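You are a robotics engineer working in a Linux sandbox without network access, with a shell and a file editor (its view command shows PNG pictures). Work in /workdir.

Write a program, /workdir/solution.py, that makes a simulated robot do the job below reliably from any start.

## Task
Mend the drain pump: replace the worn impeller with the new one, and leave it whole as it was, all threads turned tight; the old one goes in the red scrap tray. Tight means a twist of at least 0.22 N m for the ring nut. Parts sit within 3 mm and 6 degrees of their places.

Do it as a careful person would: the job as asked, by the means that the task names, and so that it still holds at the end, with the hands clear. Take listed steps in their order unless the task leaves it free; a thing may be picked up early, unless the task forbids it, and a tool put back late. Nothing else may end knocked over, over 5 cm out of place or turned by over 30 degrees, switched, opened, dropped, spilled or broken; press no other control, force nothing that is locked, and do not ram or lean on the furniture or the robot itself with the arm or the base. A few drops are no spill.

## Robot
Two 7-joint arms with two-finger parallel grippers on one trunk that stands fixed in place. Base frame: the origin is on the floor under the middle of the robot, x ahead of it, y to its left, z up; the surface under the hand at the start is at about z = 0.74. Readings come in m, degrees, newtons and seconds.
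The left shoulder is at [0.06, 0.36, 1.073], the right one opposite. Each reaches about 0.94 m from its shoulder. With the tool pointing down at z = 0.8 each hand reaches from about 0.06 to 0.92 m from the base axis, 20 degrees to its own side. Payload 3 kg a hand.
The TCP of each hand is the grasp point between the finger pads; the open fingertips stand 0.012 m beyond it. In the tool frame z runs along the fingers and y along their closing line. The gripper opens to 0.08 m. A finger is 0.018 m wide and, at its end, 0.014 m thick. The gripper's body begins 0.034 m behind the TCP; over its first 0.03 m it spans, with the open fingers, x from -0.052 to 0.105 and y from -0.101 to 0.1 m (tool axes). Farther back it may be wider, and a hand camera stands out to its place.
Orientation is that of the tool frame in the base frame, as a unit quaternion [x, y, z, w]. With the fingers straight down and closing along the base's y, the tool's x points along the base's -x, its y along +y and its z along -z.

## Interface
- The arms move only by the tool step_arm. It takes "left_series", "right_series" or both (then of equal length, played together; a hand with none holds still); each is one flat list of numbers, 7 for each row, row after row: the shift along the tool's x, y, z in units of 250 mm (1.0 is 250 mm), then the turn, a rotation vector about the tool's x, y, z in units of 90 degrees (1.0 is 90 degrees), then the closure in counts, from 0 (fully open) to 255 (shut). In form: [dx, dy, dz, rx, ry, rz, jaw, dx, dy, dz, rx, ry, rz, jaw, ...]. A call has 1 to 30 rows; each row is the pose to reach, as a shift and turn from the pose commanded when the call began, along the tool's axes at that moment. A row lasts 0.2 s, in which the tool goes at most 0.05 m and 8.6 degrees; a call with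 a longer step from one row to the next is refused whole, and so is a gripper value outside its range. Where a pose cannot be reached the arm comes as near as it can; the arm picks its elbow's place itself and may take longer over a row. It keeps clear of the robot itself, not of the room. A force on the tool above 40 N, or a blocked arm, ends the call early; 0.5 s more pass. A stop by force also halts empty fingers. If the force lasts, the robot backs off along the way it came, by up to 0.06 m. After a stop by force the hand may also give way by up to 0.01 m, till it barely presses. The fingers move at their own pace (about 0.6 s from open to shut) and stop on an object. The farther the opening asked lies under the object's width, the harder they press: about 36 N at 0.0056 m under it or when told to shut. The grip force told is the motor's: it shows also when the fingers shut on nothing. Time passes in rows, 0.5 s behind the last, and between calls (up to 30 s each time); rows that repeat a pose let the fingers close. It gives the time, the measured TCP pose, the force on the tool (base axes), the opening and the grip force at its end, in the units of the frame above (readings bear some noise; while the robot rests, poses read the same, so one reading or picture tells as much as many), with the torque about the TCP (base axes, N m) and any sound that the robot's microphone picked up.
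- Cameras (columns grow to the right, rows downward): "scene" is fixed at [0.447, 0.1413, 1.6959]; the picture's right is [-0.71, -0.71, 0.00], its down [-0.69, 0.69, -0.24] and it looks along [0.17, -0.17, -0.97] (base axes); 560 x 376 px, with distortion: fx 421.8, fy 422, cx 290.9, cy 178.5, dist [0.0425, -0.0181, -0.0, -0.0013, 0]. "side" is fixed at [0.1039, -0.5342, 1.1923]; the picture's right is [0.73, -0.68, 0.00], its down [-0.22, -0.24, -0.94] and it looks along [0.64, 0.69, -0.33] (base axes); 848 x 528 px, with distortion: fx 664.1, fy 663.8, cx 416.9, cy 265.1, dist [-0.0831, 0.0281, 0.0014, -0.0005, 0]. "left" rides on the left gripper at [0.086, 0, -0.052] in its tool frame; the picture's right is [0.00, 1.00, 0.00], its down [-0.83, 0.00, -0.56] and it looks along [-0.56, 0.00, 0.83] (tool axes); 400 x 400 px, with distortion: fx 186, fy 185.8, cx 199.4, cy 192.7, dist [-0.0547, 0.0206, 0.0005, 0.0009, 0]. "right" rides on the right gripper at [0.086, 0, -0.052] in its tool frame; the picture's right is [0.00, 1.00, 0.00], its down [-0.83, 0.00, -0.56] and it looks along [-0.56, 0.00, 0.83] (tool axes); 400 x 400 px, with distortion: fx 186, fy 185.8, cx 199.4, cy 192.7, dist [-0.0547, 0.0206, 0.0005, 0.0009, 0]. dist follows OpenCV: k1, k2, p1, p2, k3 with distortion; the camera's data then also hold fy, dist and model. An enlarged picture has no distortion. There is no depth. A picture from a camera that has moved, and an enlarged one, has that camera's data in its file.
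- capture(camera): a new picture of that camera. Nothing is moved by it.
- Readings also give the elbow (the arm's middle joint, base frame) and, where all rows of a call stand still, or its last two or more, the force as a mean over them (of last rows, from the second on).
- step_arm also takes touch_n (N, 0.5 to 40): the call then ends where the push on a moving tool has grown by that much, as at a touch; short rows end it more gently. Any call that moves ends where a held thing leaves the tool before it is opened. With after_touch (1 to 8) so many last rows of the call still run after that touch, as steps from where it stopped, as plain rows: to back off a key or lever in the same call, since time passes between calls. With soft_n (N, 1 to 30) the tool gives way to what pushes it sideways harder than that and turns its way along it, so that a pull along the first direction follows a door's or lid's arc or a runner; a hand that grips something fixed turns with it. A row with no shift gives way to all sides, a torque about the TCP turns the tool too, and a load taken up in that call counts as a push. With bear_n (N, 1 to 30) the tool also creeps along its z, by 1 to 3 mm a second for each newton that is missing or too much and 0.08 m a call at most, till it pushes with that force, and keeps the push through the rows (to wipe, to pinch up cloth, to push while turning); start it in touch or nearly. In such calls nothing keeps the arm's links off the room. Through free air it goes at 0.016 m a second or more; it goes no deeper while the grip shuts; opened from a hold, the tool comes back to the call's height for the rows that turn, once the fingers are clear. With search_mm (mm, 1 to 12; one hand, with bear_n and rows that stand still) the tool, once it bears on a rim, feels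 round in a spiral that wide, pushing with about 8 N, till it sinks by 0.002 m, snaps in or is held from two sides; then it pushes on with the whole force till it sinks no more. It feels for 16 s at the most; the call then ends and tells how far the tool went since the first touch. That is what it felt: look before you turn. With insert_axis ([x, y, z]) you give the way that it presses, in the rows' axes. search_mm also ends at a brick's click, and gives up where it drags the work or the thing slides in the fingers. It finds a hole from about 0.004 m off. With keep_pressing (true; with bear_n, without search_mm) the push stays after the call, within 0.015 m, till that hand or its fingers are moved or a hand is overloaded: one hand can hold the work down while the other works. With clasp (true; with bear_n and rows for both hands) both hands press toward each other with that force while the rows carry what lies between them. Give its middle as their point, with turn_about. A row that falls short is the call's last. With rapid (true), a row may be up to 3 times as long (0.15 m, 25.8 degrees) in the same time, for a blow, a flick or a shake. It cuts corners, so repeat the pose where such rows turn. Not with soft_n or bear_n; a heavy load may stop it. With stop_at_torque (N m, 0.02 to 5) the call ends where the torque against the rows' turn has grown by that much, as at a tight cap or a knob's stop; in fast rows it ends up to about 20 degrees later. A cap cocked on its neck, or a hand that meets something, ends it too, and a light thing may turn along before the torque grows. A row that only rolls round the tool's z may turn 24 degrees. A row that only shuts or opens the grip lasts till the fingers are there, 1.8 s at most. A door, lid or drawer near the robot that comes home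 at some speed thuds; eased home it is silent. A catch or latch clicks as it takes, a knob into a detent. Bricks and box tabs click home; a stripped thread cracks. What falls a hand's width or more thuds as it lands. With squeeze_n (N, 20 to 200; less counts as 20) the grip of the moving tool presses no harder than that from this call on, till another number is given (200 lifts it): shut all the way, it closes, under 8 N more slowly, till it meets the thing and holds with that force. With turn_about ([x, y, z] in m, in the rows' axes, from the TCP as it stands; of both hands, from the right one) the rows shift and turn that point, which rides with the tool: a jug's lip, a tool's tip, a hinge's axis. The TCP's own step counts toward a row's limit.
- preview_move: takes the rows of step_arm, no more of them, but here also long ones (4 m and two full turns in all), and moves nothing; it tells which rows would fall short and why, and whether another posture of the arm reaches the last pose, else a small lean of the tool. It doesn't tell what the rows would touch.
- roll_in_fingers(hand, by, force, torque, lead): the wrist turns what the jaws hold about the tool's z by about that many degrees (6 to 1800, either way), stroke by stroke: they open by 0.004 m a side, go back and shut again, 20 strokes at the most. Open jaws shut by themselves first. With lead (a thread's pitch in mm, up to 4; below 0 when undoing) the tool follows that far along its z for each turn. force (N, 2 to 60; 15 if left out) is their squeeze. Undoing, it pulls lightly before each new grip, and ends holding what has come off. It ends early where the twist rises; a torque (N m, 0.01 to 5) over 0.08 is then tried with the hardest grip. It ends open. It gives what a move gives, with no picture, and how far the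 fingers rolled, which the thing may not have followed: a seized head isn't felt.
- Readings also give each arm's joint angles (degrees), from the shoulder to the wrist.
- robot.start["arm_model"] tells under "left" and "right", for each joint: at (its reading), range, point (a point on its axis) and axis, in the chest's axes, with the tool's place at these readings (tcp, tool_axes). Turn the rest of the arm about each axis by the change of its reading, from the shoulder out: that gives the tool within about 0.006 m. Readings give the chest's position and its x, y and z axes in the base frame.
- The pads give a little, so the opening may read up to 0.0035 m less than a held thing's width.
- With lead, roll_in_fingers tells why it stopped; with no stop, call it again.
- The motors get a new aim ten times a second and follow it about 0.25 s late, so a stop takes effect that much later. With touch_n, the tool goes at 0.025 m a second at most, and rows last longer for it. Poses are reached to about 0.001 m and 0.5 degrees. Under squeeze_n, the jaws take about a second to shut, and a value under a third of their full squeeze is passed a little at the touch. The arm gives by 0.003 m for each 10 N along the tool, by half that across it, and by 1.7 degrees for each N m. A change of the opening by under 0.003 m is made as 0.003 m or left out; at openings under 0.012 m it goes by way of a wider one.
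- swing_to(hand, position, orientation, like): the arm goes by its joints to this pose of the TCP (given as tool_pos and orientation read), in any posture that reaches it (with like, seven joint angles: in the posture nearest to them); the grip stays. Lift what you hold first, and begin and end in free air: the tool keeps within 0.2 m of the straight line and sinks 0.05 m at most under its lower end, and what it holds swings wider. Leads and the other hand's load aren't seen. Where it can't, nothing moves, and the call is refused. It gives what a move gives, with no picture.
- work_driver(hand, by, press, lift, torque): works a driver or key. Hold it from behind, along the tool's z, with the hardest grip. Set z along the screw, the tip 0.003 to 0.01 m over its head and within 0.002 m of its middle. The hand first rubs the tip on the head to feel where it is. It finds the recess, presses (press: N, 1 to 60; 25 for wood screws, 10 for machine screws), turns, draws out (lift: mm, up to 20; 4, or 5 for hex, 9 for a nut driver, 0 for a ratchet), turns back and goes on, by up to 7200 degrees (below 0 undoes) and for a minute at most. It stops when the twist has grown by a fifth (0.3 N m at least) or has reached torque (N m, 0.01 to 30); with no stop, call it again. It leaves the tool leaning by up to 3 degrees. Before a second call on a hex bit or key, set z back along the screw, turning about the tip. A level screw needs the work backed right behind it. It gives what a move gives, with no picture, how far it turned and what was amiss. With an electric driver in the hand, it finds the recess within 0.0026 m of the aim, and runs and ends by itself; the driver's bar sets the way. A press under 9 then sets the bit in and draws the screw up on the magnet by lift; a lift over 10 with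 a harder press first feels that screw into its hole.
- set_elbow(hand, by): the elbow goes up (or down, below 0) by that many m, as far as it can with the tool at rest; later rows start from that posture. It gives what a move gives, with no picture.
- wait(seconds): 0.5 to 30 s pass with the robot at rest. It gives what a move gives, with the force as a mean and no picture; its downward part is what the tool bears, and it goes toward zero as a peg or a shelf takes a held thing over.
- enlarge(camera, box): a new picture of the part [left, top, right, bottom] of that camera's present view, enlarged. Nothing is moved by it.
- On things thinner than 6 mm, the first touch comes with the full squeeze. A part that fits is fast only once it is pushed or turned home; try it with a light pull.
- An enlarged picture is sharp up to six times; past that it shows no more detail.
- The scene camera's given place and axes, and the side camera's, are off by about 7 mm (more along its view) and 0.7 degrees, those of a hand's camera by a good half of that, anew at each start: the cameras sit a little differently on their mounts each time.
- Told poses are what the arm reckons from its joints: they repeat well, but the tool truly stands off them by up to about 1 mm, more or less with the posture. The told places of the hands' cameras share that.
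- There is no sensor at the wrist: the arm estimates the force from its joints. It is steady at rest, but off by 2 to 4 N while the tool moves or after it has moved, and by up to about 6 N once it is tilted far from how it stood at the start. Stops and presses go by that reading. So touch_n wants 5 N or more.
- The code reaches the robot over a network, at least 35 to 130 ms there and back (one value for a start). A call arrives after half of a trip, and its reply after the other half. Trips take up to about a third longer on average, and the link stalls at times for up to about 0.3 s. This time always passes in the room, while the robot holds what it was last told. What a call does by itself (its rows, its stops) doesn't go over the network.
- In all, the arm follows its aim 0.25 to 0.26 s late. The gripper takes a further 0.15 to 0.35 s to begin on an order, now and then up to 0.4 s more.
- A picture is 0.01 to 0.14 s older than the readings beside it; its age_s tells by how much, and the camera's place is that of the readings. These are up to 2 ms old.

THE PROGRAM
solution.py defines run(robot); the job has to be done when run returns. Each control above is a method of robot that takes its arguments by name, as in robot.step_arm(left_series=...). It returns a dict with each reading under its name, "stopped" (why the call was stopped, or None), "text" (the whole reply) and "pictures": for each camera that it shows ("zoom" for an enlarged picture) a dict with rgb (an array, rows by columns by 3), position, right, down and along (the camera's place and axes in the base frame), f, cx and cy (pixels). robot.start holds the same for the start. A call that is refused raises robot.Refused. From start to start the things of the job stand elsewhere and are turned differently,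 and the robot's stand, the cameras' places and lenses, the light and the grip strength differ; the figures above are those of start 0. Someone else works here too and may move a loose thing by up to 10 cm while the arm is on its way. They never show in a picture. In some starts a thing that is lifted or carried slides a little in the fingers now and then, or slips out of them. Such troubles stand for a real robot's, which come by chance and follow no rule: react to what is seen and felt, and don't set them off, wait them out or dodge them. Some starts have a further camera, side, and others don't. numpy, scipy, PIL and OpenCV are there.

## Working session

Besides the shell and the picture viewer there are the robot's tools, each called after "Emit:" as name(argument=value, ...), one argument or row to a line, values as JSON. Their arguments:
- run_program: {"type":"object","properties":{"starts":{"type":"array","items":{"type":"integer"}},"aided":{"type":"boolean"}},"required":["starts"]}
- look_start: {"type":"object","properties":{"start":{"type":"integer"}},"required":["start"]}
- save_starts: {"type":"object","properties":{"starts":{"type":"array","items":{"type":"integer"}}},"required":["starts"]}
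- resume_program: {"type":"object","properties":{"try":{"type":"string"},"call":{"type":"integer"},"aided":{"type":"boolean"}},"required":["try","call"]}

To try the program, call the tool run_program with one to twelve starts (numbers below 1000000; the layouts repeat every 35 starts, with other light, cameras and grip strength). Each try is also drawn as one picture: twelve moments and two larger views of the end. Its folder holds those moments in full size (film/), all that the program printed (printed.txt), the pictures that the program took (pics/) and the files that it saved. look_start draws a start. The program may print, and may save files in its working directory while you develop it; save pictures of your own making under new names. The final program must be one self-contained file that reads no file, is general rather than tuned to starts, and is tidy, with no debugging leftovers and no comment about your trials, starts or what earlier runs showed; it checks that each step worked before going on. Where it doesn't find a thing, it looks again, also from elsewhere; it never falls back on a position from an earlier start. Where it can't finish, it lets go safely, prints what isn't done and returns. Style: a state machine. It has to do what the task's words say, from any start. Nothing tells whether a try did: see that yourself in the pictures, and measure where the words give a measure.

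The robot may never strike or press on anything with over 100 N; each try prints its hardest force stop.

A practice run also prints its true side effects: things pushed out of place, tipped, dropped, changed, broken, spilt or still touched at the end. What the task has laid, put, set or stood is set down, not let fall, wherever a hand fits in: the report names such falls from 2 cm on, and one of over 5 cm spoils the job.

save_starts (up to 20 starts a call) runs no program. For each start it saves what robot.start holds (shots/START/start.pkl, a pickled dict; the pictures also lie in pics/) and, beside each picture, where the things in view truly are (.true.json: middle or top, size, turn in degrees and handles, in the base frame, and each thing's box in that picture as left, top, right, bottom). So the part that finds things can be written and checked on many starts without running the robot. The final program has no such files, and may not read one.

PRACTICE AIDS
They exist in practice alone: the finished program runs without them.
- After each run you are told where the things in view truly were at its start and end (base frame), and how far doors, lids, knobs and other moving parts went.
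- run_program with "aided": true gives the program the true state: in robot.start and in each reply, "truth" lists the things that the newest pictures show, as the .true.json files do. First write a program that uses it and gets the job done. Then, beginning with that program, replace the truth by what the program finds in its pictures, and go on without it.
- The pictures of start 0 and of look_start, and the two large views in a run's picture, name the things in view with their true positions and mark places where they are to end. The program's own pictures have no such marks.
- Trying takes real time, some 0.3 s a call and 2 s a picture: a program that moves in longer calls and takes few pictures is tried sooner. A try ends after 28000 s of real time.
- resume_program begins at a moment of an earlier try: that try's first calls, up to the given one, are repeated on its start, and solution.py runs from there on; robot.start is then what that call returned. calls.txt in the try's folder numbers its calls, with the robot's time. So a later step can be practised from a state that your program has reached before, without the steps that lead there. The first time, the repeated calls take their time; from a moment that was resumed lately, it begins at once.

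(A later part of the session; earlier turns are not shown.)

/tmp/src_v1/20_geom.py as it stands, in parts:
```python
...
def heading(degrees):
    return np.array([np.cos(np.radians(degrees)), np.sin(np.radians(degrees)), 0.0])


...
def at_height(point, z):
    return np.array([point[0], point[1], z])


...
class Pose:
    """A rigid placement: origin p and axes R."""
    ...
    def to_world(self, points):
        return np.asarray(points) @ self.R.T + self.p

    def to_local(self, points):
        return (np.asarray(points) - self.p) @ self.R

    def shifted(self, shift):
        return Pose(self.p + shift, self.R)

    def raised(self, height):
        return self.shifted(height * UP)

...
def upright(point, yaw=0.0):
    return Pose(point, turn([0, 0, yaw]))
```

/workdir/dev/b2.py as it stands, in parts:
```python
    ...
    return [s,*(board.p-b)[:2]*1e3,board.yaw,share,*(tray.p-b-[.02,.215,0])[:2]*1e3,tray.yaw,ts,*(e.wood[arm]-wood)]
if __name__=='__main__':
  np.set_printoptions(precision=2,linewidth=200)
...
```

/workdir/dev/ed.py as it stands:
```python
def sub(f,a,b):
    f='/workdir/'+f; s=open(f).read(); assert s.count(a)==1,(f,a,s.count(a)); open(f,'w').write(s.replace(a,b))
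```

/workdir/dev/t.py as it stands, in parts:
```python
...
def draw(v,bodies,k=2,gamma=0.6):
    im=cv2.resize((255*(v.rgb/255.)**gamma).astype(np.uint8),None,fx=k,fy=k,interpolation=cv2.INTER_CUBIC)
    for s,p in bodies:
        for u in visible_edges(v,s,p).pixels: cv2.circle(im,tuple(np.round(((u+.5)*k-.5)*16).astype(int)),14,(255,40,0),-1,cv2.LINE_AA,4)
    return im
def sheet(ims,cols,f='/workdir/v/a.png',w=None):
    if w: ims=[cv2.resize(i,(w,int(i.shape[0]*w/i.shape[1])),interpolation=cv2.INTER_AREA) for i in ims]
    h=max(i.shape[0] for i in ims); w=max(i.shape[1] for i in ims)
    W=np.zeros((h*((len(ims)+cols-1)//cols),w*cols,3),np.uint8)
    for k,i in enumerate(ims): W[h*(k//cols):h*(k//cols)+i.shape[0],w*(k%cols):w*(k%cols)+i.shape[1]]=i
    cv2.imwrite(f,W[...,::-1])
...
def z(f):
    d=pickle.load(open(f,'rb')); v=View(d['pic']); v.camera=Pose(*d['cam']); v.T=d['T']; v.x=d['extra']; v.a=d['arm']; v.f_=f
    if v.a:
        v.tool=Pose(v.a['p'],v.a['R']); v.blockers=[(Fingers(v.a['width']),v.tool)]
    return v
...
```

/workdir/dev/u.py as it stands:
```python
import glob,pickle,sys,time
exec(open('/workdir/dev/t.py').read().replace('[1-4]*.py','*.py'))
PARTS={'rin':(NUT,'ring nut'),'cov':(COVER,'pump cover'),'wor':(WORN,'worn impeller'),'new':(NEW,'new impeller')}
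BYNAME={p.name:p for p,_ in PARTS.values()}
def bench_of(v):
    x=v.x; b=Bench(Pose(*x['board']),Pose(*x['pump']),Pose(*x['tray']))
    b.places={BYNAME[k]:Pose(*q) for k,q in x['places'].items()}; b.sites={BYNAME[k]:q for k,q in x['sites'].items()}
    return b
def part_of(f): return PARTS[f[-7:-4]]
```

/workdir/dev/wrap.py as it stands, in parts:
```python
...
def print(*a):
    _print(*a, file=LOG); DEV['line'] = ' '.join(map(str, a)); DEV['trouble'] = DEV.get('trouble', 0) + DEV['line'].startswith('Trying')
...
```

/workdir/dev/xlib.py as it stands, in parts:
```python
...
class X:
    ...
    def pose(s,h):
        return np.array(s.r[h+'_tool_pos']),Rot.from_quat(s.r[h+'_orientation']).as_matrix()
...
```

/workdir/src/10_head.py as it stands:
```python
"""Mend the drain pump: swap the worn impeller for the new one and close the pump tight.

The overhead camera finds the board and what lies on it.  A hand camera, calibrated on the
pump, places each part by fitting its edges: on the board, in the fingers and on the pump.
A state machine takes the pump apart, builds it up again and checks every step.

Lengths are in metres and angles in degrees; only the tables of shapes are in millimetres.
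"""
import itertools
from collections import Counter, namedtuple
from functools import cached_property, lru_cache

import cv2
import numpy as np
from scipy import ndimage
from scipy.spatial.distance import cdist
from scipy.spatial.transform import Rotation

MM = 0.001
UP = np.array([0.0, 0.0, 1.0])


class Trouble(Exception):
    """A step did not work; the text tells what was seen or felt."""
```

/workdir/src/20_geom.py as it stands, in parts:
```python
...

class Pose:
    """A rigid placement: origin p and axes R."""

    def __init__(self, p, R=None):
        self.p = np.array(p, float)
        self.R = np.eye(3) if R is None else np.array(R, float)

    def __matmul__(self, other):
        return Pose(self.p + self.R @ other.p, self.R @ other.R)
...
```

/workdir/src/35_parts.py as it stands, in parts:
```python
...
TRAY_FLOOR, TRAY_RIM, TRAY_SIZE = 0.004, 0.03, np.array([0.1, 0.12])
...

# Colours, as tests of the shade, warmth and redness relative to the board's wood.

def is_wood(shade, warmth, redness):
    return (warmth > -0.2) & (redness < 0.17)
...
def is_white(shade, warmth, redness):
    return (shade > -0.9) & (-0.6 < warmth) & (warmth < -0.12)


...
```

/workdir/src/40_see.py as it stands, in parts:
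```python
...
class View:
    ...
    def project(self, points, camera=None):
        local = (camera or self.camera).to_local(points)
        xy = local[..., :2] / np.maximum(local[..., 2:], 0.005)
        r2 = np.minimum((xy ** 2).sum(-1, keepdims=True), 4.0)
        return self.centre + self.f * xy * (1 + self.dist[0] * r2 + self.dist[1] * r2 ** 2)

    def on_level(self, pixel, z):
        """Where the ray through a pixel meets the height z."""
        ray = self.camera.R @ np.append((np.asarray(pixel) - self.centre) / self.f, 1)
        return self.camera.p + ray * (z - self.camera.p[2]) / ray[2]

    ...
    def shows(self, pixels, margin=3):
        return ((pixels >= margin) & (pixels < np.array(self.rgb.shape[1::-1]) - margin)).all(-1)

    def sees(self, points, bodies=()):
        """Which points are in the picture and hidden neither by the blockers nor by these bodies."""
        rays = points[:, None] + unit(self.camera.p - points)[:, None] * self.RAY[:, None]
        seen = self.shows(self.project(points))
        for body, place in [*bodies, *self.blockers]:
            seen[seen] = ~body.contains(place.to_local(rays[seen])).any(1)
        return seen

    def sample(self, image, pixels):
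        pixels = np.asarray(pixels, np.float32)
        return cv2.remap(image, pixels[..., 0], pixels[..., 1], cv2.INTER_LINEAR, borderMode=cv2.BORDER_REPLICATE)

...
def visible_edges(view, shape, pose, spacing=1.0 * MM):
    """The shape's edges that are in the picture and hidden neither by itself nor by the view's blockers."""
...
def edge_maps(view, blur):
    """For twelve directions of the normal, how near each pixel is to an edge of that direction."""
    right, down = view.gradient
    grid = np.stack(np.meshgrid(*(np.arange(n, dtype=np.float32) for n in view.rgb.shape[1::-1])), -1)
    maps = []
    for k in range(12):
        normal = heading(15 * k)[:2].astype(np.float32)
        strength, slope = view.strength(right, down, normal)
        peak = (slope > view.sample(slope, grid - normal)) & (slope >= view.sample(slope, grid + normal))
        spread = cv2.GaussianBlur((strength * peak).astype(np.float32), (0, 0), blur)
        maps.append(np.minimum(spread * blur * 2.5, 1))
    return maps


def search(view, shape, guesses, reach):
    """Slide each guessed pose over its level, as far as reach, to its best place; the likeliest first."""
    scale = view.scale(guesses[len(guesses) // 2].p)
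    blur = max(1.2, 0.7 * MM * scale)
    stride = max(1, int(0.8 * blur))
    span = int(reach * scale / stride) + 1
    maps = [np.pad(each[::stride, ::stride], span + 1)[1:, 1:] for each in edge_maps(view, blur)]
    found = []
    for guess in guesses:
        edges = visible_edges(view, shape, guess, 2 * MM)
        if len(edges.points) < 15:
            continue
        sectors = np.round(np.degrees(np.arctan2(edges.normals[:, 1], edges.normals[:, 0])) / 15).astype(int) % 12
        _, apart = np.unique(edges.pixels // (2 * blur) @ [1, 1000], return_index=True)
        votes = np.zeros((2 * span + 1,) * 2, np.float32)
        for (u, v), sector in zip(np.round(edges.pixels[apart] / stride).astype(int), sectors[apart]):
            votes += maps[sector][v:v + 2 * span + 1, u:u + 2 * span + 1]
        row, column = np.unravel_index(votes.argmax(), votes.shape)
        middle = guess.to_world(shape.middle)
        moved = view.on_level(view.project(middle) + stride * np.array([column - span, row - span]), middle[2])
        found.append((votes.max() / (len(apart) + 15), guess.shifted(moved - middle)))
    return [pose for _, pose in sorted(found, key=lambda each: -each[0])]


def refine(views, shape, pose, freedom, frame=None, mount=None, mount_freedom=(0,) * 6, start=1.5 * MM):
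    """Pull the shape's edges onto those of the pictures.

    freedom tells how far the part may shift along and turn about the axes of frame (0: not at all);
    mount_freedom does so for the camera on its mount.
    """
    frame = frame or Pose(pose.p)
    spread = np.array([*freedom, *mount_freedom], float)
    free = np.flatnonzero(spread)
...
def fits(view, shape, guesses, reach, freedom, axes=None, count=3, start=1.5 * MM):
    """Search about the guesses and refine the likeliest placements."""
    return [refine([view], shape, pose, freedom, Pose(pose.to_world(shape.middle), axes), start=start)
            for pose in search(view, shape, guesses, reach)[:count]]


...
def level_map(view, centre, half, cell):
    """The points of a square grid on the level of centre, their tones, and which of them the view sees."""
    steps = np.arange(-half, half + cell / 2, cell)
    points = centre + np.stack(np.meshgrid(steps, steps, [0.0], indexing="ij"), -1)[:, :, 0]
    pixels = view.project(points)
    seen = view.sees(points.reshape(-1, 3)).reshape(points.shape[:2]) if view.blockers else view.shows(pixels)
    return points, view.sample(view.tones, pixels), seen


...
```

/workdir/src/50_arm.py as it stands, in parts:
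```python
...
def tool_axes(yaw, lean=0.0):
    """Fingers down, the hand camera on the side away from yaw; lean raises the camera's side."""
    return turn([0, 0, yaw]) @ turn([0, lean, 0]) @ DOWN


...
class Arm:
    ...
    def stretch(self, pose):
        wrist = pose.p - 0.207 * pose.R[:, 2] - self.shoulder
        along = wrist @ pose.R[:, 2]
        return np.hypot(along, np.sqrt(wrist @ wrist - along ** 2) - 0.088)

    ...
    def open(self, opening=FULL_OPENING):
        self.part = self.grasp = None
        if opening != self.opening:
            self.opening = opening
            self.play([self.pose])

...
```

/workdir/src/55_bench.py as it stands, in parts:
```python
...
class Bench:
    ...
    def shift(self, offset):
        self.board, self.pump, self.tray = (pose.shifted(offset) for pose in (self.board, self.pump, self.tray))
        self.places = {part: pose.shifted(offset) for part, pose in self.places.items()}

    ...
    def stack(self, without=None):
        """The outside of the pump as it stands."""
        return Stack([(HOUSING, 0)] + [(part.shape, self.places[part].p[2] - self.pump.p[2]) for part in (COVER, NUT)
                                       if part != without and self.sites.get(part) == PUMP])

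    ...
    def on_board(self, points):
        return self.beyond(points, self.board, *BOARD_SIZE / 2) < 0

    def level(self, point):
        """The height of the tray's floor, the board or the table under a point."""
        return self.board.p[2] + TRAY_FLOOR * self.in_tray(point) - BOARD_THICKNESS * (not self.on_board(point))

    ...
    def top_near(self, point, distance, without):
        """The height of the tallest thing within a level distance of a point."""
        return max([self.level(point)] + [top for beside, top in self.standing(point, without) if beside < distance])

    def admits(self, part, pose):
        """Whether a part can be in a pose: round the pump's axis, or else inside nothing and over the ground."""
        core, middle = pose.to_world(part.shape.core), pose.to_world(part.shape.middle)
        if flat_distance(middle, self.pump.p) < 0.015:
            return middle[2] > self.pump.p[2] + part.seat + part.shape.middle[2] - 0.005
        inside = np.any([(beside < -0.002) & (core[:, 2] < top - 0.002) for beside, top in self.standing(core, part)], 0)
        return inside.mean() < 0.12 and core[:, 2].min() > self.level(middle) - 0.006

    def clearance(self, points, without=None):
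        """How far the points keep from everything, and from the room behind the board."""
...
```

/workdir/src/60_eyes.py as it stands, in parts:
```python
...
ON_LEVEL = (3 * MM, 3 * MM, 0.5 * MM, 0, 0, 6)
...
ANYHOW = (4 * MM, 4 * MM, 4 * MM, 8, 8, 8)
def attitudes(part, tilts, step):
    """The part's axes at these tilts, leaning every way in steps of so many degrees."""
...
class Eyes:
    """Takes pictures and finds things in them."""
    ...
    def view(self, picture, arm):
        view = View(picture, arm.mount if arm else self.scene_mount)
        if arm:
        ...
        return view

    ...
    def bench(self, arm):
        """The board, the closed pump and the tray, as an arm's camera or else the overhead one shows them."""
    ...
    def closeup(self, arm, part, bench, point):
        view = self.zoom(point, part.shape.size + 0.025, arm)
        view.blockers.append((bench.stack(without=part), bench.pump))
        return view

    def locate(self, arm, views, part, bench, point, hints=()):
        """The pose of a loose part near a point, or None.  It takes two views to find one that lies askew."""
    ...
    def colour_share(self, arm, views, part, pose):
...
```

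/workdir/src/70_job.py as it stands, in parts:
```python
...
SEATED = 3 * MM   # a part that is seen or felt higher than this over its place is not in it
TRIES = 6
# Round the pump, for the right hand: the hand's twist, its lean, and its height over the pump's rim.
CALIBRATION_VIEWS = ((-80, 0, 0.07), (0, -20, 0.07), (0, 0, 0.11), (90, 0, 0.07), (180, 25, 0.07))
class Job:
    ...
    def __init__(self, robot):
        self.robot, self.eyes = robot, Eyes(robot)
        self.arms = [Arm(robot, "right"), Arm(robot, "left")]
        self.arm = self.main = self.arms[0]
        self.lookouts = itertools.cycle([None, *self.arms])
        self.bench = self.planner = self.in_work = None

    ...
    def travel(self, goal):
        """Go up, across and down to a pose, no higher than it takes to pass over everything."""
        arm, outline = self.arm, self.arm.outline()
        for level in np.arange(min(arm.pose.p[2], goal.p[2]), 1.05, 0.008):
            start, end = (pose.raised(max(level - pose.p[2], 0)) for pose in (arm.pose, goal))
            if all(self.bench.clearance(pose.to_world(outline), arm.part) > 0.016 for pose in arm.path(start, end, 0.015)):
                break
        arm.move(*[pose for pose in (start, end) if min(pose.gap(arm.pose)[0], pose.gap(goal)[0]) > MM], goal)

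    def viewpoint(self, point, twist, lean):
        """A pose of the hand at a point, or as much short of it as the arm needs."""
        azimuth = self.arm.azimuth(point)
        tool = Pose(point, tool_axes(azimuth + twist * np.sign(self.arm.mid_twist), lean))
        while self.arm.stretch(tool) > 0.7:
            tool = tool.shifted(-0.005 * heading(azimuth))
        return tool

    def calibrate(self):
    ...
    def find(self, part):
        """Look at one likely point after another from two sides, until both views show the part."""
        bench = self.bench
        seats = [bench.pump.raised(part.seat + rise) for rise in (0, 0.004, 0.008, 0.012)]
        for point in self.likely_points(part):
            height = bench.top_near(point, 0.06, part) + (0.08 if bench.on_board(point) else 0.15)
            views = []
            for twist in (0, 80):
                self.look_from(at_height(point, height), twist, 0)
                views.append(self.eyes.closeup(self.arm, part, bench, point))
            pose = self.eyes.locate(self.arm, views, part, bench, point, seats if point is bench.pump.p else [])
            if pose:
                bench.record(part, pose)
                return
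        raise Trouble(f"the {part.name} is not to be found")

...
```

View /workdir/runs/026_start1009/film.png

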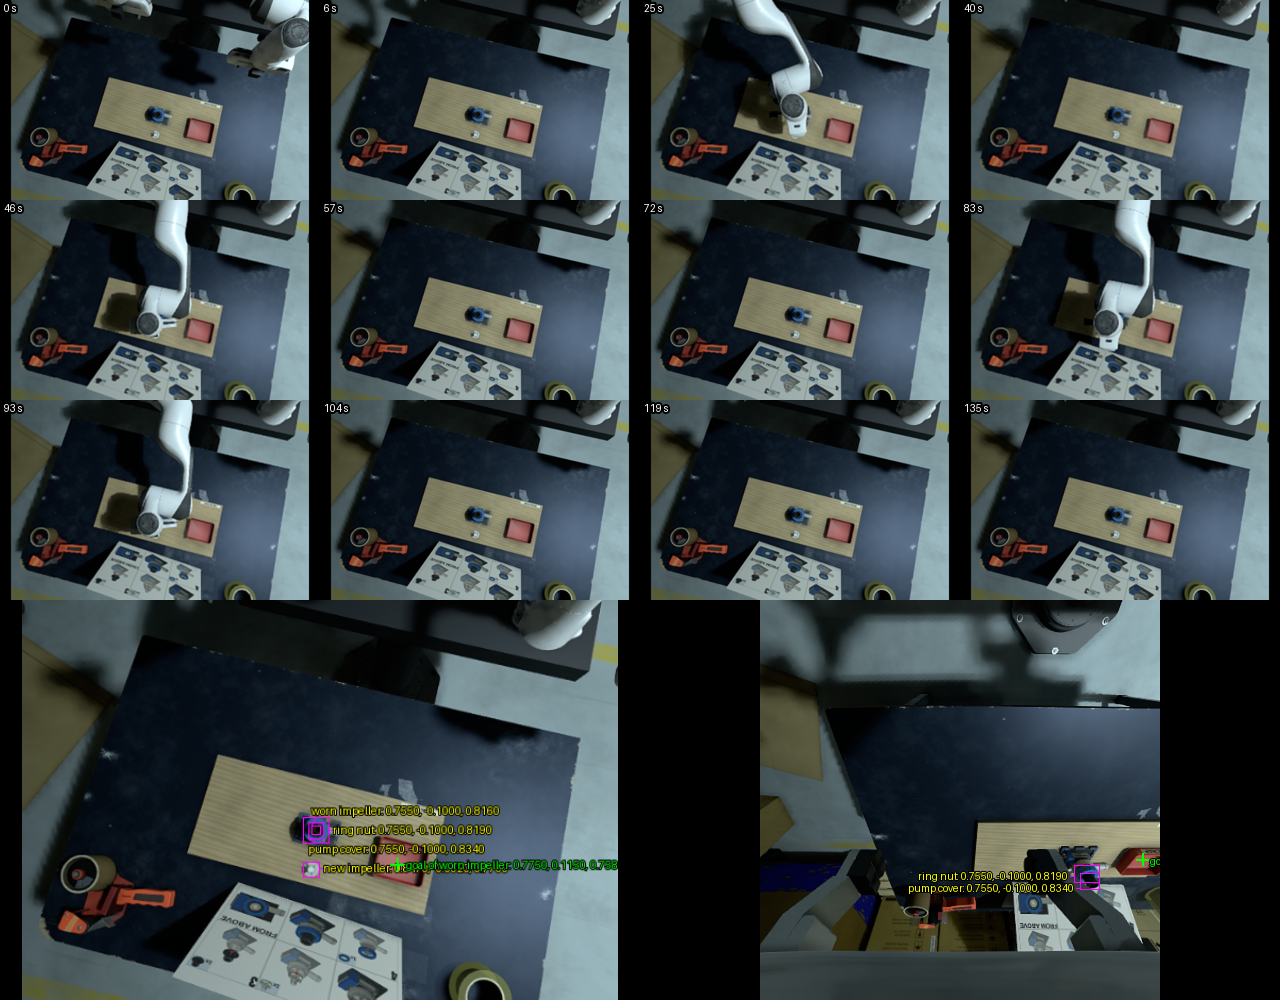

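```bash
cd /workdir && cat > dev/v1.py <<'EOF'
exec(open('/workdir/dev/u.py').read())
ims=[]
for a in sys.argv[1:]:
    r,n=a.split(':'); f=glob.glob('runs/%s/z%03d_*'%(r,int(n)))[0]; v=z(f); part,name=part_of(f) if f[-7:-4] in PARTS else (None,None)
    t=v.T.get(name); print(f,t and (t['centre'],t['yaw'],t['tilt']))
    ims.append(draw(v,[],k=1))
sheet(ims,4)
EOF
python3 dev/v1.py 026_start1062:15 026_start1062:16 026_start72:24 026_start77:28
```

```text
runs/026_start1062/z015_find0_wor.pkl ([0.707, -0.085, 0.836], -90.0, 0)
runs/026_start1062/z016_find1_wor.pkl ([0.707, -0.085, 0.836], -90.0, 0)
runs/026_start72/z024_loose_new.pkl ([0.731, -0.314, 0.77], -34.0, 0)
runs/026_start77/z028_loose_wor.pkl ([0.804, 0.111, 0.774], 180.0, 0)
```

View /workdir/v/a.png

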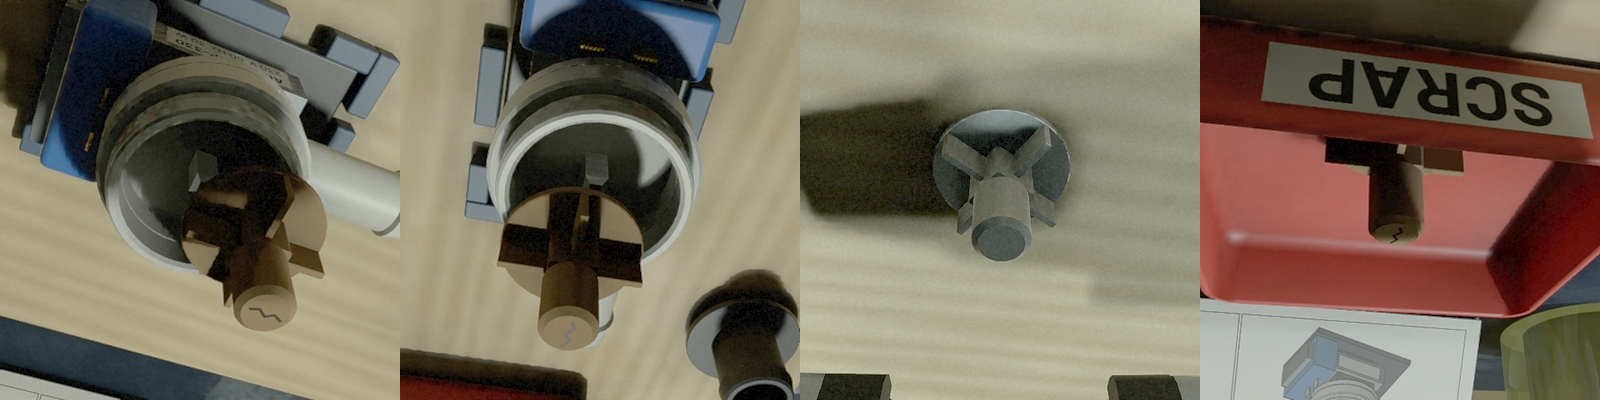

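```bash
cd /workdir && cat dev/f1.py | head -40; cat > dev/f3.py <<'EOF'
exec(open('/workdir/dev/u.py').read())
def case(r,ns):
    fs=[glob.glob('runs/%s/z%03d_*'%(r,n))[0] for n in ns]; vs=[z(f) for f in fs]; part,name=part_of(fs[0]); b=bench_of(vs[0]); x=vs[0].x
    for v in vs: v.blockers.append((b.stack(without=part),b.pump))
    e=Eyes(None); e.wood={0:x['wood']}; t=vs[0].T[name]
    g=upright(np.array(t['centre'])-part.shape.middle,t['yaw']); f=refine(vs,part.shape,g,ANYHOW)
    pts=f.pose.to_world(part.shape.core); v=vs[0]; T=v.sample(v.tones,v.project(pts)[None])[0][v.sees(pts)]-x['wood']
    print(r,'match %.2f'%f.match,'admits',b.admits(part,f.pose),'colour %.2f'%e.colour_share(0,vs,part,f.pose),np.percentile(T,[25,50,75],axis=0).round(2).tolist(),x['wood'])
    t0=time.time(); p=e.locate(0,vs,part,b,x['point'],[Pose(*h) for h in x['hints']]); print('   locate',p and (p.to_world(part.shape.middle)-t['centre'])*1e3,round(time.time()-t0))
case('026_start1062',(15,16)); case('026_start72',(24,)); case('026_start77',(28,))
EOF
python3 dev/f3.py
```

```text
exec(open('/workdir/dev/u.py').read())
# single-view regression over stored hand views
import collections
res=collections.defaultdict(list)
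for f in sorted(glob.glob('runs/01[456]*/z*_loose_*.pkl')):
    v=z(f); part,name=part_of(f); t=v.T.get(name)
    if not t or 'places' not in v.x: continue
    b=bench_of(v); e=Eyes(None); e.wood={'a':v.x.get('wood',np.median(v.tones[is_wood(v.tones)],0) if is_wood(v.tones).mean()>.03 else np.array([4.7,.3,.05]))}
    v.blockers.append((b.stack(without=part),b.pump))
    pt=v.x.get('point',None)
    if pt is None: pt=np.array(t['centre'])+[.003,.002,0]
    t0=time.time(); p=e.locate('a',[v],part,b,pt)
    d=p and np.linalg.norm(p.to_world(part.shape.middle)-t['centre'])*1e3
    if not p or d>3: print(f,'true',t['centre'],t['tilt'],'pt',pt.round(3),d,p and match_of(v,part.shape,p))
    else: res[name].append((match_of(v,part.shape,p),d,e.colour_share('a',[v],part,p)))
for k,r in res.items(): r=np.array(r); print(k,len(r),np.percentile(r[:,0],[0,10,50,100]).round(2),r[:,1].mean().round(2),np.sort(r[:,2])[:5].round(2))
026_start1062 match 0.58 admits True colour 0.68 [[-2.27, 0.1, 0.1], [-1.72, 0.21, 0.13], [-0.53, 0.36, 0.27]] [4.7646 0.4048 0.0804]
   locate None 48
026_start72 match 0.61 admits True colour 0.13 [[-0.96, -0.25, -0.14], [-0.79, -0.1, -0.07], [-0.6, -0.03, -0.03]] [4.7321 0.249  0.011 ]
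   locate None 1
026_start77 match 0.31 admits True colour 0.84 [[-2.15, 0.1, 0.17], [-1.72, 0.41, 0.25], [-1.52, 0.68, 0.68]] [4.6548 0.3127 0.052 ]
   locate None 1
```

```bash
cd /workdir && cat > dev/f4.py <<'EOF'
exec(open('/workdir/dev/u.py').read())
fs=[glob.glob('runs/026_start1062/z%03d_*'%n)[0] for n in (15,16)]; vs=[z(f) for f in fs]; part,name=part_of(fs[0]); b=bench_of(vs[0]); x=vs[0].x; shape=part.shape; point=x['point']; t=vs[0].T[name]
for v in vs:
    v.blockers.append((b.stack(without=part),b.pump))
    ground=at_height(point,b.level(point)); heights=np.arange(ground[2]+.012,b.top_near(point,shape.size+.02,part)+.035,.014)
    G=[Pose(m-a@shape.middle,a) for m in [v.on_level(v.project(point),h) for h in heights] for a in attitudes(part,range(0,181,15),18)]
    R=search(v,shape,G,.025); print(heights,len(G))
    d=[(np.linalg.norm(p.to_world(shape.middle)-t['centre'])*1e3,p.tilt) for p in R]
    print([k for k,(e,tl) in enumerate(d) if e<10 and tl<20][:5])
    print([(round(p.to_world(shape.middle)[2],3),round(p.tilt),len(visible_edges(v,shape,p,.002).points)) for p in R[:14]])
EOF
python3 dev/f4.py; cat > dev/k1.py <<'EOF'
exec(open('/workdir/dev/u.py').read())
import collections
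res=collections.defaultdict(list)
for f in sorted(glob.glob('runs/01[67]*/z*_[lf]*.pkl')+glob.glob('runs/02*/z*_[lf]*.pkl')):
    v=z(f); part,name=part_of(f); t=v.T.get(name)
    if not t or 'wood' not in v.x or t['tilt']>1 or np.linalg.norm((t['centre']-v.x['point'])[:2])>.02: continue
    b=bench_of(v); v.blockers.append((b.stack(without=part),b.pump))
    g=refine([v],part.shape,upright(np.array(t['centre'])-part.shape.middle,t['yaw']),ON_LEVEL)
    if g.match<.35: continue
    pts=g.pose.to_world(part.shape.core); T=v.sample(v.tones,v.project(pts)[None])[0][v.sees(pts)]-v.x['wood']
    res[name].append([*np.median(T,0),part.colour(*T.T).mean()])
np.set_printoptions(precision=2)
for k,r in res.items(): print(k,len(r)); print(np.percentile(r,[0,5,50,95,100],axis=0).T)
EOF
python3 dev/k1.py
```

```text
[0.7664 0.7804 0.7944 0.8084 0.8224 0.8364 0.8504] 2198
[435]
[(np.float64(0.836), 165, 93), (np.float64(0.836), 150, 93), (np.float64(0.836), 150, 96), (np.float64(0.794), 135, 26), (np.float64(0.836), 150, 94), (np.float64(0.836), 135, 90), (np.float64(0.836), 135, 100), (np.float64(0.836), 165, 97), (np.float64(0.836), 135, 96), (np.float64(0.794), 135, 52), (np.float64(0.836), 135, 96), (np.float64(0.822), 150, 95), (np.float64(0.836), 150, 100), (np.float64(0.794), 135, 30)]
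[0.7664 0.7804 0.7944 0.8084 0.8224 0.8364 0.8504] 2198
[]
[(np.float64(0.836), 180, 112), (np.float64(0.836), 180, 114), (np.float64(0.836), 180, 112), (np.float64(0.836), 180, 112), (np.float64(0.836), 180, 114), (np.float64(0.836), 180, 115), (np.float64(0.836), 180, 120), (np.float64(0.836), 180, 119), (np.float64(0.836), 165, 96), (np.float64(0.794), 135, 42), (np.float64(0.808), 135, 85), (np.float64(0.836), 180, 115), (np.float64(0.836), 165, 98), (np.float64(0.836), 165, 99)]
new impeller 96
[[-1.01 -0.94 -0.28  0.27  0.51]
 [-0.33 -0.32 -0.24 -0.06 -0.  ]
 [-0.14 -0.12 -0.09 -0.05 -0.02]
 [ 0.04  0.12  0.76  1.    1.  ]]
pump cover 48
[[-2.46 -2.45 -2.05 -1.42 -0.72]
 [-0.38 -0.36 -0.31 -0.24 -0.22]
 [-0.13 -0.11 -0.08 -0.04 -0.02]
 [ 0.36  0.44  0.61  0.82  0.85]]
ring nut 54
[[-1.85 -1.56 -0.41  0.13  0.18]
 [-1.56 -1.54 -1.04 -0.75 -0.73]
 [-0.82 -0.8  -0.45 -0.27 -0.26]
 [ 0.43  0.51  0.88  0.96  0.97]]
worn impeller 35
[[-2.28 -2.26 -1.62 -0.59 -0.46]
 [ 0.06  0.15  0.21  0.39  0.43]
 [ 0.1   0.11  0.14  0.23  0.34]
 [ 0.52  0.56  0.7   0.84  0.86]]
```

```bash
cd /workdir && sed -n '/^312 /,/== fit_nut/p' runs/026_start74/log.txt | cut -c1-190 | head -16; cp -r src /tmp/src_old; cat > /tmp/e.py <<'EOF'
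exec(open('/workdir/dev/ed.py').read())
E='src/60_eyes.py'; J='src/70_job.py'; S='src/40_see.py'
s=open('/workdir/'+S).read()
a=s.index('def search('); b=s.index('def refine(')
s=s[:a]+'''def search(view, shape, guesses, reach, axes=None):
    """Slide each guessed pose along the x and y of axes, as far as reach, to its best place; the likeliest first.

    The picture's edges are laid on a pile of planes, so that on each of them a slide is a plain shift.
    """
    frame = Pose(np.mean([guess.p for guess in guesses], 0), axes)
    scale, eye = view.scale(frame.p), frame.to_local(view.camera.p)
    blur = max(1.2, 0.7 * MM * scale)
    maps, cell, pitch = edge_maps(view, blur), 0.9 * blur / scale, 5 * MM
    span = int(reach / cell) + 1
    half = span + int((np.abs(frame.to_local([guess.p for guess in guesses])[:, :2]).max() + 2.5 * shape.size) / cell)

    @lru_cache(maxsize=None)
    def plane(number):
        pixels = view.project(frame.to_world(grid(number * pitch * UP, half * cell, cell)))
        return [view.sample(each, pixels) * view.shows(pixels) for each in maps]

    found = []
    for guess in guesses:
        edges = visible_edges(view, shape, guess, 2 * MM)
        _, apart = np.unique(edges.pixels // (2 * blur) @ [1, 1000], return_index=True)
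        if len(apart) < 12:
            continue
        rays, normals = frame.to_local(guess.to_world(edges.points[apart])) - eye, edges.normals[apart]
        numbers = np.round((eye[2] + rays[:, 2]) / pitch).astype(int)
        hits = eye + rays * ((numbers * pitch - eye[2]) / rays[:, 2])[:, None]
        corners = np.clip(np.round(hits[:, :2] / cell).astype(int) + half - span, 0, 2 * (half - span))
        sectors = np.round(np.degrees(np.arctan2(normals[:, 1], normals[:, 0])) / 15).astype(int) % 12
        votes = np.zeros((2 * span + 1,) * 2, np.float32)
        for (x, y), number, sector in zip(corners, numbers, sectors):
            votes += plane(number)[sector][x:x + 2 * span + 1, y:y + 2 * span + 1]
        slide = cell * (np.array(np.unravel_index(votes.argmax(), votes.shape)) - span)
        found.append((votes.max() / (len(apart) + 15), guess.shifted(frame.R[:, :2] @ slide)))
    return [pose for _, pose in sorted(found, key=lambda each: -each[0])]


'''+s[b:]
open('/workdir/'+S,'w').write(s)
sub(S,'''    """Search about the guesses and refine the likeliest placements."""
    return [refine([view], shape, pose, freedom, Pose(pose.to_world(shape.middle), axes), start=start)
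            for pose in search(view, shape, guesses, reach)[:count]]
''','''    """Search about the guesses and refine the likeliest placements, leaving out those that are much alike."""
    chosen = []
    for pose in search(view, shape, guesses, reach, axes):
        if len(chosen) < count and not any(np.linalg.norm(pose.p - other.p) < 2 * start and
                                           np.linalg.norm(pose.R[:, 2] - other.R[:, 2]) < 100 * start for other in chosen):
            chosen.append(pose)
    return [refine([view], shape, pose, freedom, Pose(pose.to_world(shape.middle), axes), start=start) for pose in chosen]
''')
sub(S,'''    steps = np.arange(-half, half + cell / 2, cell)
    points = centre + np.stack(np.meshgrid(steps, steps, [0.0], indexing="ij"), -1)[:, :, 0]
''','''    points = grid(centre, half, cell)
''')
sub(S,'''    grid = np.stack(np.meshgrid(*(np.arange(n''','''    pixels = np.stack(np.meshgrid(*(np.arange(n''')
sub(S,'view.sample(slope, grid - normal)) & (slope >= view.sample(slope, grid + normal))','view.sample(slope, pixels - normal)) & (slope >= view.sample(slope, pixels + normal))')
sub('src/20_geom.py','''class Pose:''','''def grid(centre, half, cell):
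    """The points of a level square round centre, by x and then by y."""
    steps = np.arange(-half, half + cell / 2, cell)
    return centre + np.stack(np.meshgrid(steps, steps, [0.0], indexing="ij"), -1)[:, :, 0]


class Pose:''')
sub('src/35_parts.py','''

# Colours,''','''

class TrayWall:
    """The tray's wall, in the axes of its rim, as something that hides edges."""

    @staticmethod
    def contains(points):
        return (np.abs((np.abs(points[..., :2]) - TRAY_SIZE / 2).max(-1)) < 0.003) & (points[..., 2] < 0)


# Colours,''')
sub(E,'view.blockers.append((bench.stack(without=part), bench.pump))','view.blockers += [(bench.stack(without=part), bench.pump), (TrayWall, bench.tray)]')
sub('src/35_parts.py','''    return (shade > -0.9) & (-0.6 < warmth) & (warmth < -0.12)
''','''    """In the shade, white takes on the warmth of the wood round it."""
    return (shade > -1.3) & (-0.6 < warmth) & (warmth < -0.12 - 0.16 * np.minimum(shade, 0)) & (redness < 0)
''')
sub(J,'''        """A pose of the hand at a point, or as much short of it as the arm needs."""
        azimuth = self.arm.azimuth(point)
        tool = Pose(point, tool_axes(azimuth + twist * np.sign(self.arm.mid_twist), lean))
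        while self.arm.stretch(tool) > 0.7:
            tool = tool.shifted(-0.005 * heading(azimuth))
        return tool
''','''        """A pose of the hand at a point, or as far short of it and over it as reach and room demand."""
        arm, azimuth = self.arm, self.arm.azimuth(point)
        tool, outline = Pose(point, tool_axes(azimuth + twist * np.sign(arm.mid_twist), lean)), arm.outline()
        for _ in range(150):
            if arm.stretch(tool) > 0.7:
                tool = tool.shifted(-0.005 * heading(azimuth))
            elif self.bench.clearance(tool.to_world(outline), arm.part) < ROOM:
                tool = tool.raised(0.005)
            else:
                return tool
        raise Trouble(f"the {arm.side} hand finds no place to look from")
''')
sub(J,'arm.part) > 0.016 for pose','arm.part) > ROOM for pose')
sub(J,'TRIES = 6\n','ROOM = 0.016      # that a hand keeps from things as it travels\nTRIES = 8\n')
sub(J,'''            height = bench.top_near(point, 0.06, part) + (0.08 if bench.on_board(point) else 0.15)
            views = []
            for twist in (0, 80):
''','''            height = bench.top_near(point, 0.1, part) + (0.08 if bench.on_board(point) else 0.15)
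            views = []
            for twist in self.view_twists[0]:
''')
sub(J,'''        raise Trouble(f"the {part.name} is not to be found")''','''        self.view_twists.rotate(-1)
        raise Trouble(f"the {part.name} is not to be found")''')
sub(J,'''        self.bench = self.planner =''','''        self.view_twists = deque([(0, 80), (50, 150), (-70, 20)])
        self.bench = self.planner =''')
sub('src/10_head.py','Counter, namedtuple','Counter, deque, namedtuple')
sub('dev/f3.py','v.blockers.append((b.stack(without=part),b.pump))','v.blockers+=[(b.stack(without=part),b.pump),(TrayWall,b.tray)]')
EOF
python3 /tmp/e.py; python3 dev/f3.py
```

```text
312 525.7 DROP at [ 755.8 -100.3  892.8]
Trying to put the ring nut back: the ring nut has left the fingers.
317 532.9 tray [ 2.3 -1.9] 0
317 532.9 seeds 40 [[799.0, -95.0], [909.0, -68.0], [907.0, -203.0], [592.0, -78.0], [789.0, -430.0]] true {'centre': [0.755, -0.1, 0.827], 'tilt': 0}
324 542.3 find 42 ring nut at [ 755.4 -101.   819.8] err [ 0.4 -0.8  0.1] yaw 0/173 tilt 0.3/0 0.61 0.70 
327 544.9 loose 43 ring nut at [ 755.4 -100.8  827.1] err [ 0.6 -1.1  0.1] yaw 0/173 tilt 0.4/0 0.61 
330 549.6 feel left 0.4 F [0.2, -1.9, -1.5]
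337 556.1 held 44 ring nut change [-0.6 -0.8  0.1] [ 0.1 -2.   0. ] err [ 0.6  0.2 -0.8] yaw -0/173 tilt 2.3/1 m 0.54 0.60 0.59 0.50
338 556.1 pump 45 [ 755.9 -100.6  819.8]  m 0.50
341 564.6    stop {'touch_n': 6} stopped in row 29 (right hand): the force on the tool changed by as much as was asked; the commanded pose now  []
342 565.9    stop {'touch_n': 6} stopped in row 4 (right hand): the force on the tool changed by as much as was asked; the commanded pose now l []
342 565.9 feel left 5.9 F [0.7, 0.4, 0.8]
343 571.0    stop {'bear_n': 10, 'search_mm': 3} stopped in row 3 (right hand): it sank and bears again, or is held from two sides; the commanded pose is now t []
Trying to put the ring nut back: the ring nut stops 5 mm over its seat.
347 575.6 held 46 ring nut change [-1.  -0.3  5.8] [-0.5 -1.8 -0.5] err [ 0.9  0.1 -0.4] yaw -15/156 tilt 1.9/0 m 0.19 0.61 0.60 0.61
350 577.7 held 47 ring nut change [-0.3  0.5 -0.2] [-0.2 -0.1 -1.1] err [ 0.9  0.6 -0.3] yaw -14/156 tilt 0.3/2 m 0.62 0.62 0.61 0.62
026_start1062 match 0.58 admits True colour 0.68 [[-2.27, 0.1, 0.1], [-1.72, 0.21, 0.13], [-0.53, 0.36, 0.27]] [4.7646 0.4048 0.0804]
   locate [-0.7456 -0.658  -1.0672] 54
026_start72 match 0.61 admits True colour 0.70 [[-0.96, -0.25, -0.14], [-0.79, -0.1, -0.07], [-0.6, -0.03, -0.03]] [4.7321 0.249  0.011 ]
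   locate [-0.3408 -0.8192 -0.5928] 1
026_start77 match 0.49 admits True colour 0.86 [[-2.22, 0.13, 0.18], [-1.79, 0.37, 0.24], [-1.54, 0.55, 0.44]] [4.6548 0.3127 0.052 ]
   locate [-1.2755 -0.2531 -0.1182] 1
```

```bash
cd /workdir && cat > dev/g1.py <<'EOF'
# regression over stored views: g1.py loose|find|held [srcdir] [glob]
import sys,collections
src=sys.argv[2] if len(sys.argv)>2 else 'src'
exec(open('/workdir/dev/u.py').read().replace("replace('[1-4]*.py','*.py')","replace('/workdir/src/[1-4]*.py','%s/*.py')"%src))
from multiprocessing import Pool
def ready(fs):
    vs=[z(f) for f in fs]; b=bench_of(vs[0]); part,name=part_of(fs[0])
    for v in vs: v.blockers+=[(b.stack(without=part),b.pump)]+([(TrayWall,b.tray)] if 'TrayWall' in globals() else [])
    return vs,b,part,name
def loose(f):
    fs=[f]
    if '_find1_' in f: n=int(f.split('/z')[1][:3]); fs=glob.glob(f.split('/z')[0]+'/z%03d_*'%(n-1))+fs
    if 'wood' not in z(f).x: return
    vs,b,part,name=ready(fs); t=vs[-1].T.get(name); x=vs[0].x
    if not t: return
    off=np.linalg.norm((t['centre']-x['point'])[:2])*1e3
    if off>30 and hash(f)%4: return
    e=Eyes(None); e.wood={0:x['wood']}; t0=time.time(); p=e.locate(0,vs,part,b,x['point'],[Pose(*h) for h in x['hints']])
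    return f,off,p and np.linalg.norm(p.to_world(part.shape.middle)-t['centre'])*1e3,p and abs(p.tilt-t['tilt']),time.time()-t0,t['tilt']
def held(f):
    v=z(f); part,name=part_of(f); t=v.T.get(name)
    if not t: return
    class A: pass
    a=A(); a.part=part; a.pose=v.tool; a.grasp=Pose(*v.a['grasp']); e=Eyes(None); e.zoom=lambda *_: v; t0=time.time()
    p=v.tool@e.held(a)
    return f,0,np.linalg.norm(p.to_world(part.shape.middle)-t['centre'])*1e3,abs(p.tilt-t['tilt']),time.time()-t0,t['tilt']
if __name__=='__main__':
    kind=sys.argv[1]; pat={'loose':'loose','find':'find1','held':'held'}[kind]
    fs=sorted(f for g in (sys.argv[3:] or ['01[67]*','02*']) for f in glob.glob('runs/%s/z*_%s_*.pkl'%(g,pat)))
    R=[r for r in Pool(2).map(held if kind=='held' else loose,fs,1) if r]; good=[]
    for f,off,d,dt,tm,tilt in R:
        if d is not None and d<3.5 and dt<5: good.append((d,dt,tm))
        elif d is not None or off<30: print(f[5:],'off %.0f tilt %s'%(off,tilt),d and round(d,1),dt and round(dt))
    print(len(R),'good',len(good),np.mean(good,0).round(2),np.max(good,0).round(2),'far',sum(r[1]>30 for r in R))
EOF
export OMP_NUM_THREADS=1 PYTHONHASHSEED=1; for k in loose held; do for s in /tmp/src_old src; do echo $k $s; python3 dev/g1.py $k $s; done; done
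```

```text
loose /tmp/src_old
loose src
held /tmp/src_old
113 good 113 [1.33 0.72 0.7 ] [2.7  4.23 1.15] far 0
held src
026_start74/z011_held_rin.pkl off 0 tilt 39 0.9 6
113 good 112 [1.33 0.68 1.15] [2.7  3.73 1.53] far 0multiprocessing.pool.RemoteTraceback: 
"""
Traceback (most recent call last):
  File "/workdir/dev/g1.py", line 18, in loose
    e=Eyes(None); e.wood={0:x['wood']}; t0=time.time(); p=e.locate(0,vs,part,b,x['point'],[Pose(*h) for h in x['hints']])
                                                                                                             ~^^^^^^^^^
KeyError: 'hints'
"""

The above exception was the direct cause of the following exception:

Traceback (most recent call last):
  File "/workdir/dev/g1.py", line 30, in <module>
    R=[r for r in Pool(2).map(held if kind=='held' else loose,fs,1) if r]; good=[]
                  ~~~~~~~~~~~^^^^^^^^^^^^^^^^^^^^^^^^^^^^^^^^^^^^^^
KeyError: 'hints'
multiprocessing.pool.RemoteTraceback: 
"""
Traceback (most recent call last):
  File "/workdir/dev/g1.py", line 18, in loose
    e=Eyes(None); e.wood={0:x['wood']}; t0=time.time(); p=e.locate(0,vs,part,b,x['point'],[Pose(*h) for h in x['hints']])
                                                                                                             ~^^^^^^^^^
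KeyError: 'hints'
"""

The above exception was the direct cause of the following exception:

Traceback (most recent call last):
  File "/workdir/dev/g1.py", line 30, in <module>
    R=[r for r in Pool(2).map(held if kind=='held' else loose,fs,1) if r]; good=[]
                  ~~~~~~~~~~~^^^^^^^^^^^^^^^^^^^^^^^^^^^^^^^^^^^^^^
KeyError: 'hints'
```

```bash
cd /workdir && ls && cat mk.sh && wc -l src/* && ls dev runs
```

```text
__pycache__
dev
mk.sh
pics
runs
shots
solution.py
src
start0
tab.py
v
#!/bin/bash
cd /workdir; cat src/*.py > solution.py; [ "$1" = final ] || cat dev/wrap.py >> solution.py
[ "$1" = drop ] && sed -i "s/^DROP_P = 0.0/DROP_P = ${2:-0.6}/" solution.py
[ -f dev/$1.py ] && cat dev/$1.py >> solution.py
python3 -c "import ast;ast.parse(open('solution.py').read())"; wc -l solution.py
   24 src/10_head.py
   87 src/20_geom.py
   89 src/30_shape.py
   78 src/35_parts.py
  257 src/40_see.py
  151 src/50_arm.py
  195 src/55_bench.py
  224 src/60_eyes.py
  450 src/70_job.py
 1555 total
dev:
b1.py
b2.py
b3.py
c1.py
c2.py
c3.py
c4.py
c5.py
c6.py
c7.py
c8.py
c9.py
check.py
e1.py
e2.py
e3.py
e4.py
e5.py
e6.py
e7.py
e8.py
ed.py
f1.py
f2.py
f3.py
f4.py
g1.py
k1.py
l.sh
mont.py
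mounts.pkl
p1.py
p2.py
r1.py
r2.py
strip.py
survey.py
t.py
u.py
v1.py
wrap.py
xlib.py

runs:
003_start0
004_start0
005_start0
006_start0
007_start0
008_start0
009_start0
010_start0
011_start1
011_start13
011_start16
011_start19
011_start24
011_start26
011_start29
011_start3
011_start6
011_start8
012_start0
013_start0
013_start1
013_start26
013_start6
014_start1
014_start13
014_start16
014_start19
014_start22
014_start27
014_start29
014_start3
014_start33
014_start9
015_start1
015_start27
016_start2
016_start4
016_start5
016_start7
017_start10
017_start11
017_start12
017_start8
018_start37
018_start39
018_start40
018_start42
018_start48
018_start49
023_start1008
023_start1030
023_start1060
023_start13
023_start18
023_start40
024_start1008
024_start1060
024_start40
025_start1060
025_start49
026_start1009
026_start1062
026_start72
026_start74
026_start75
026_start77
```

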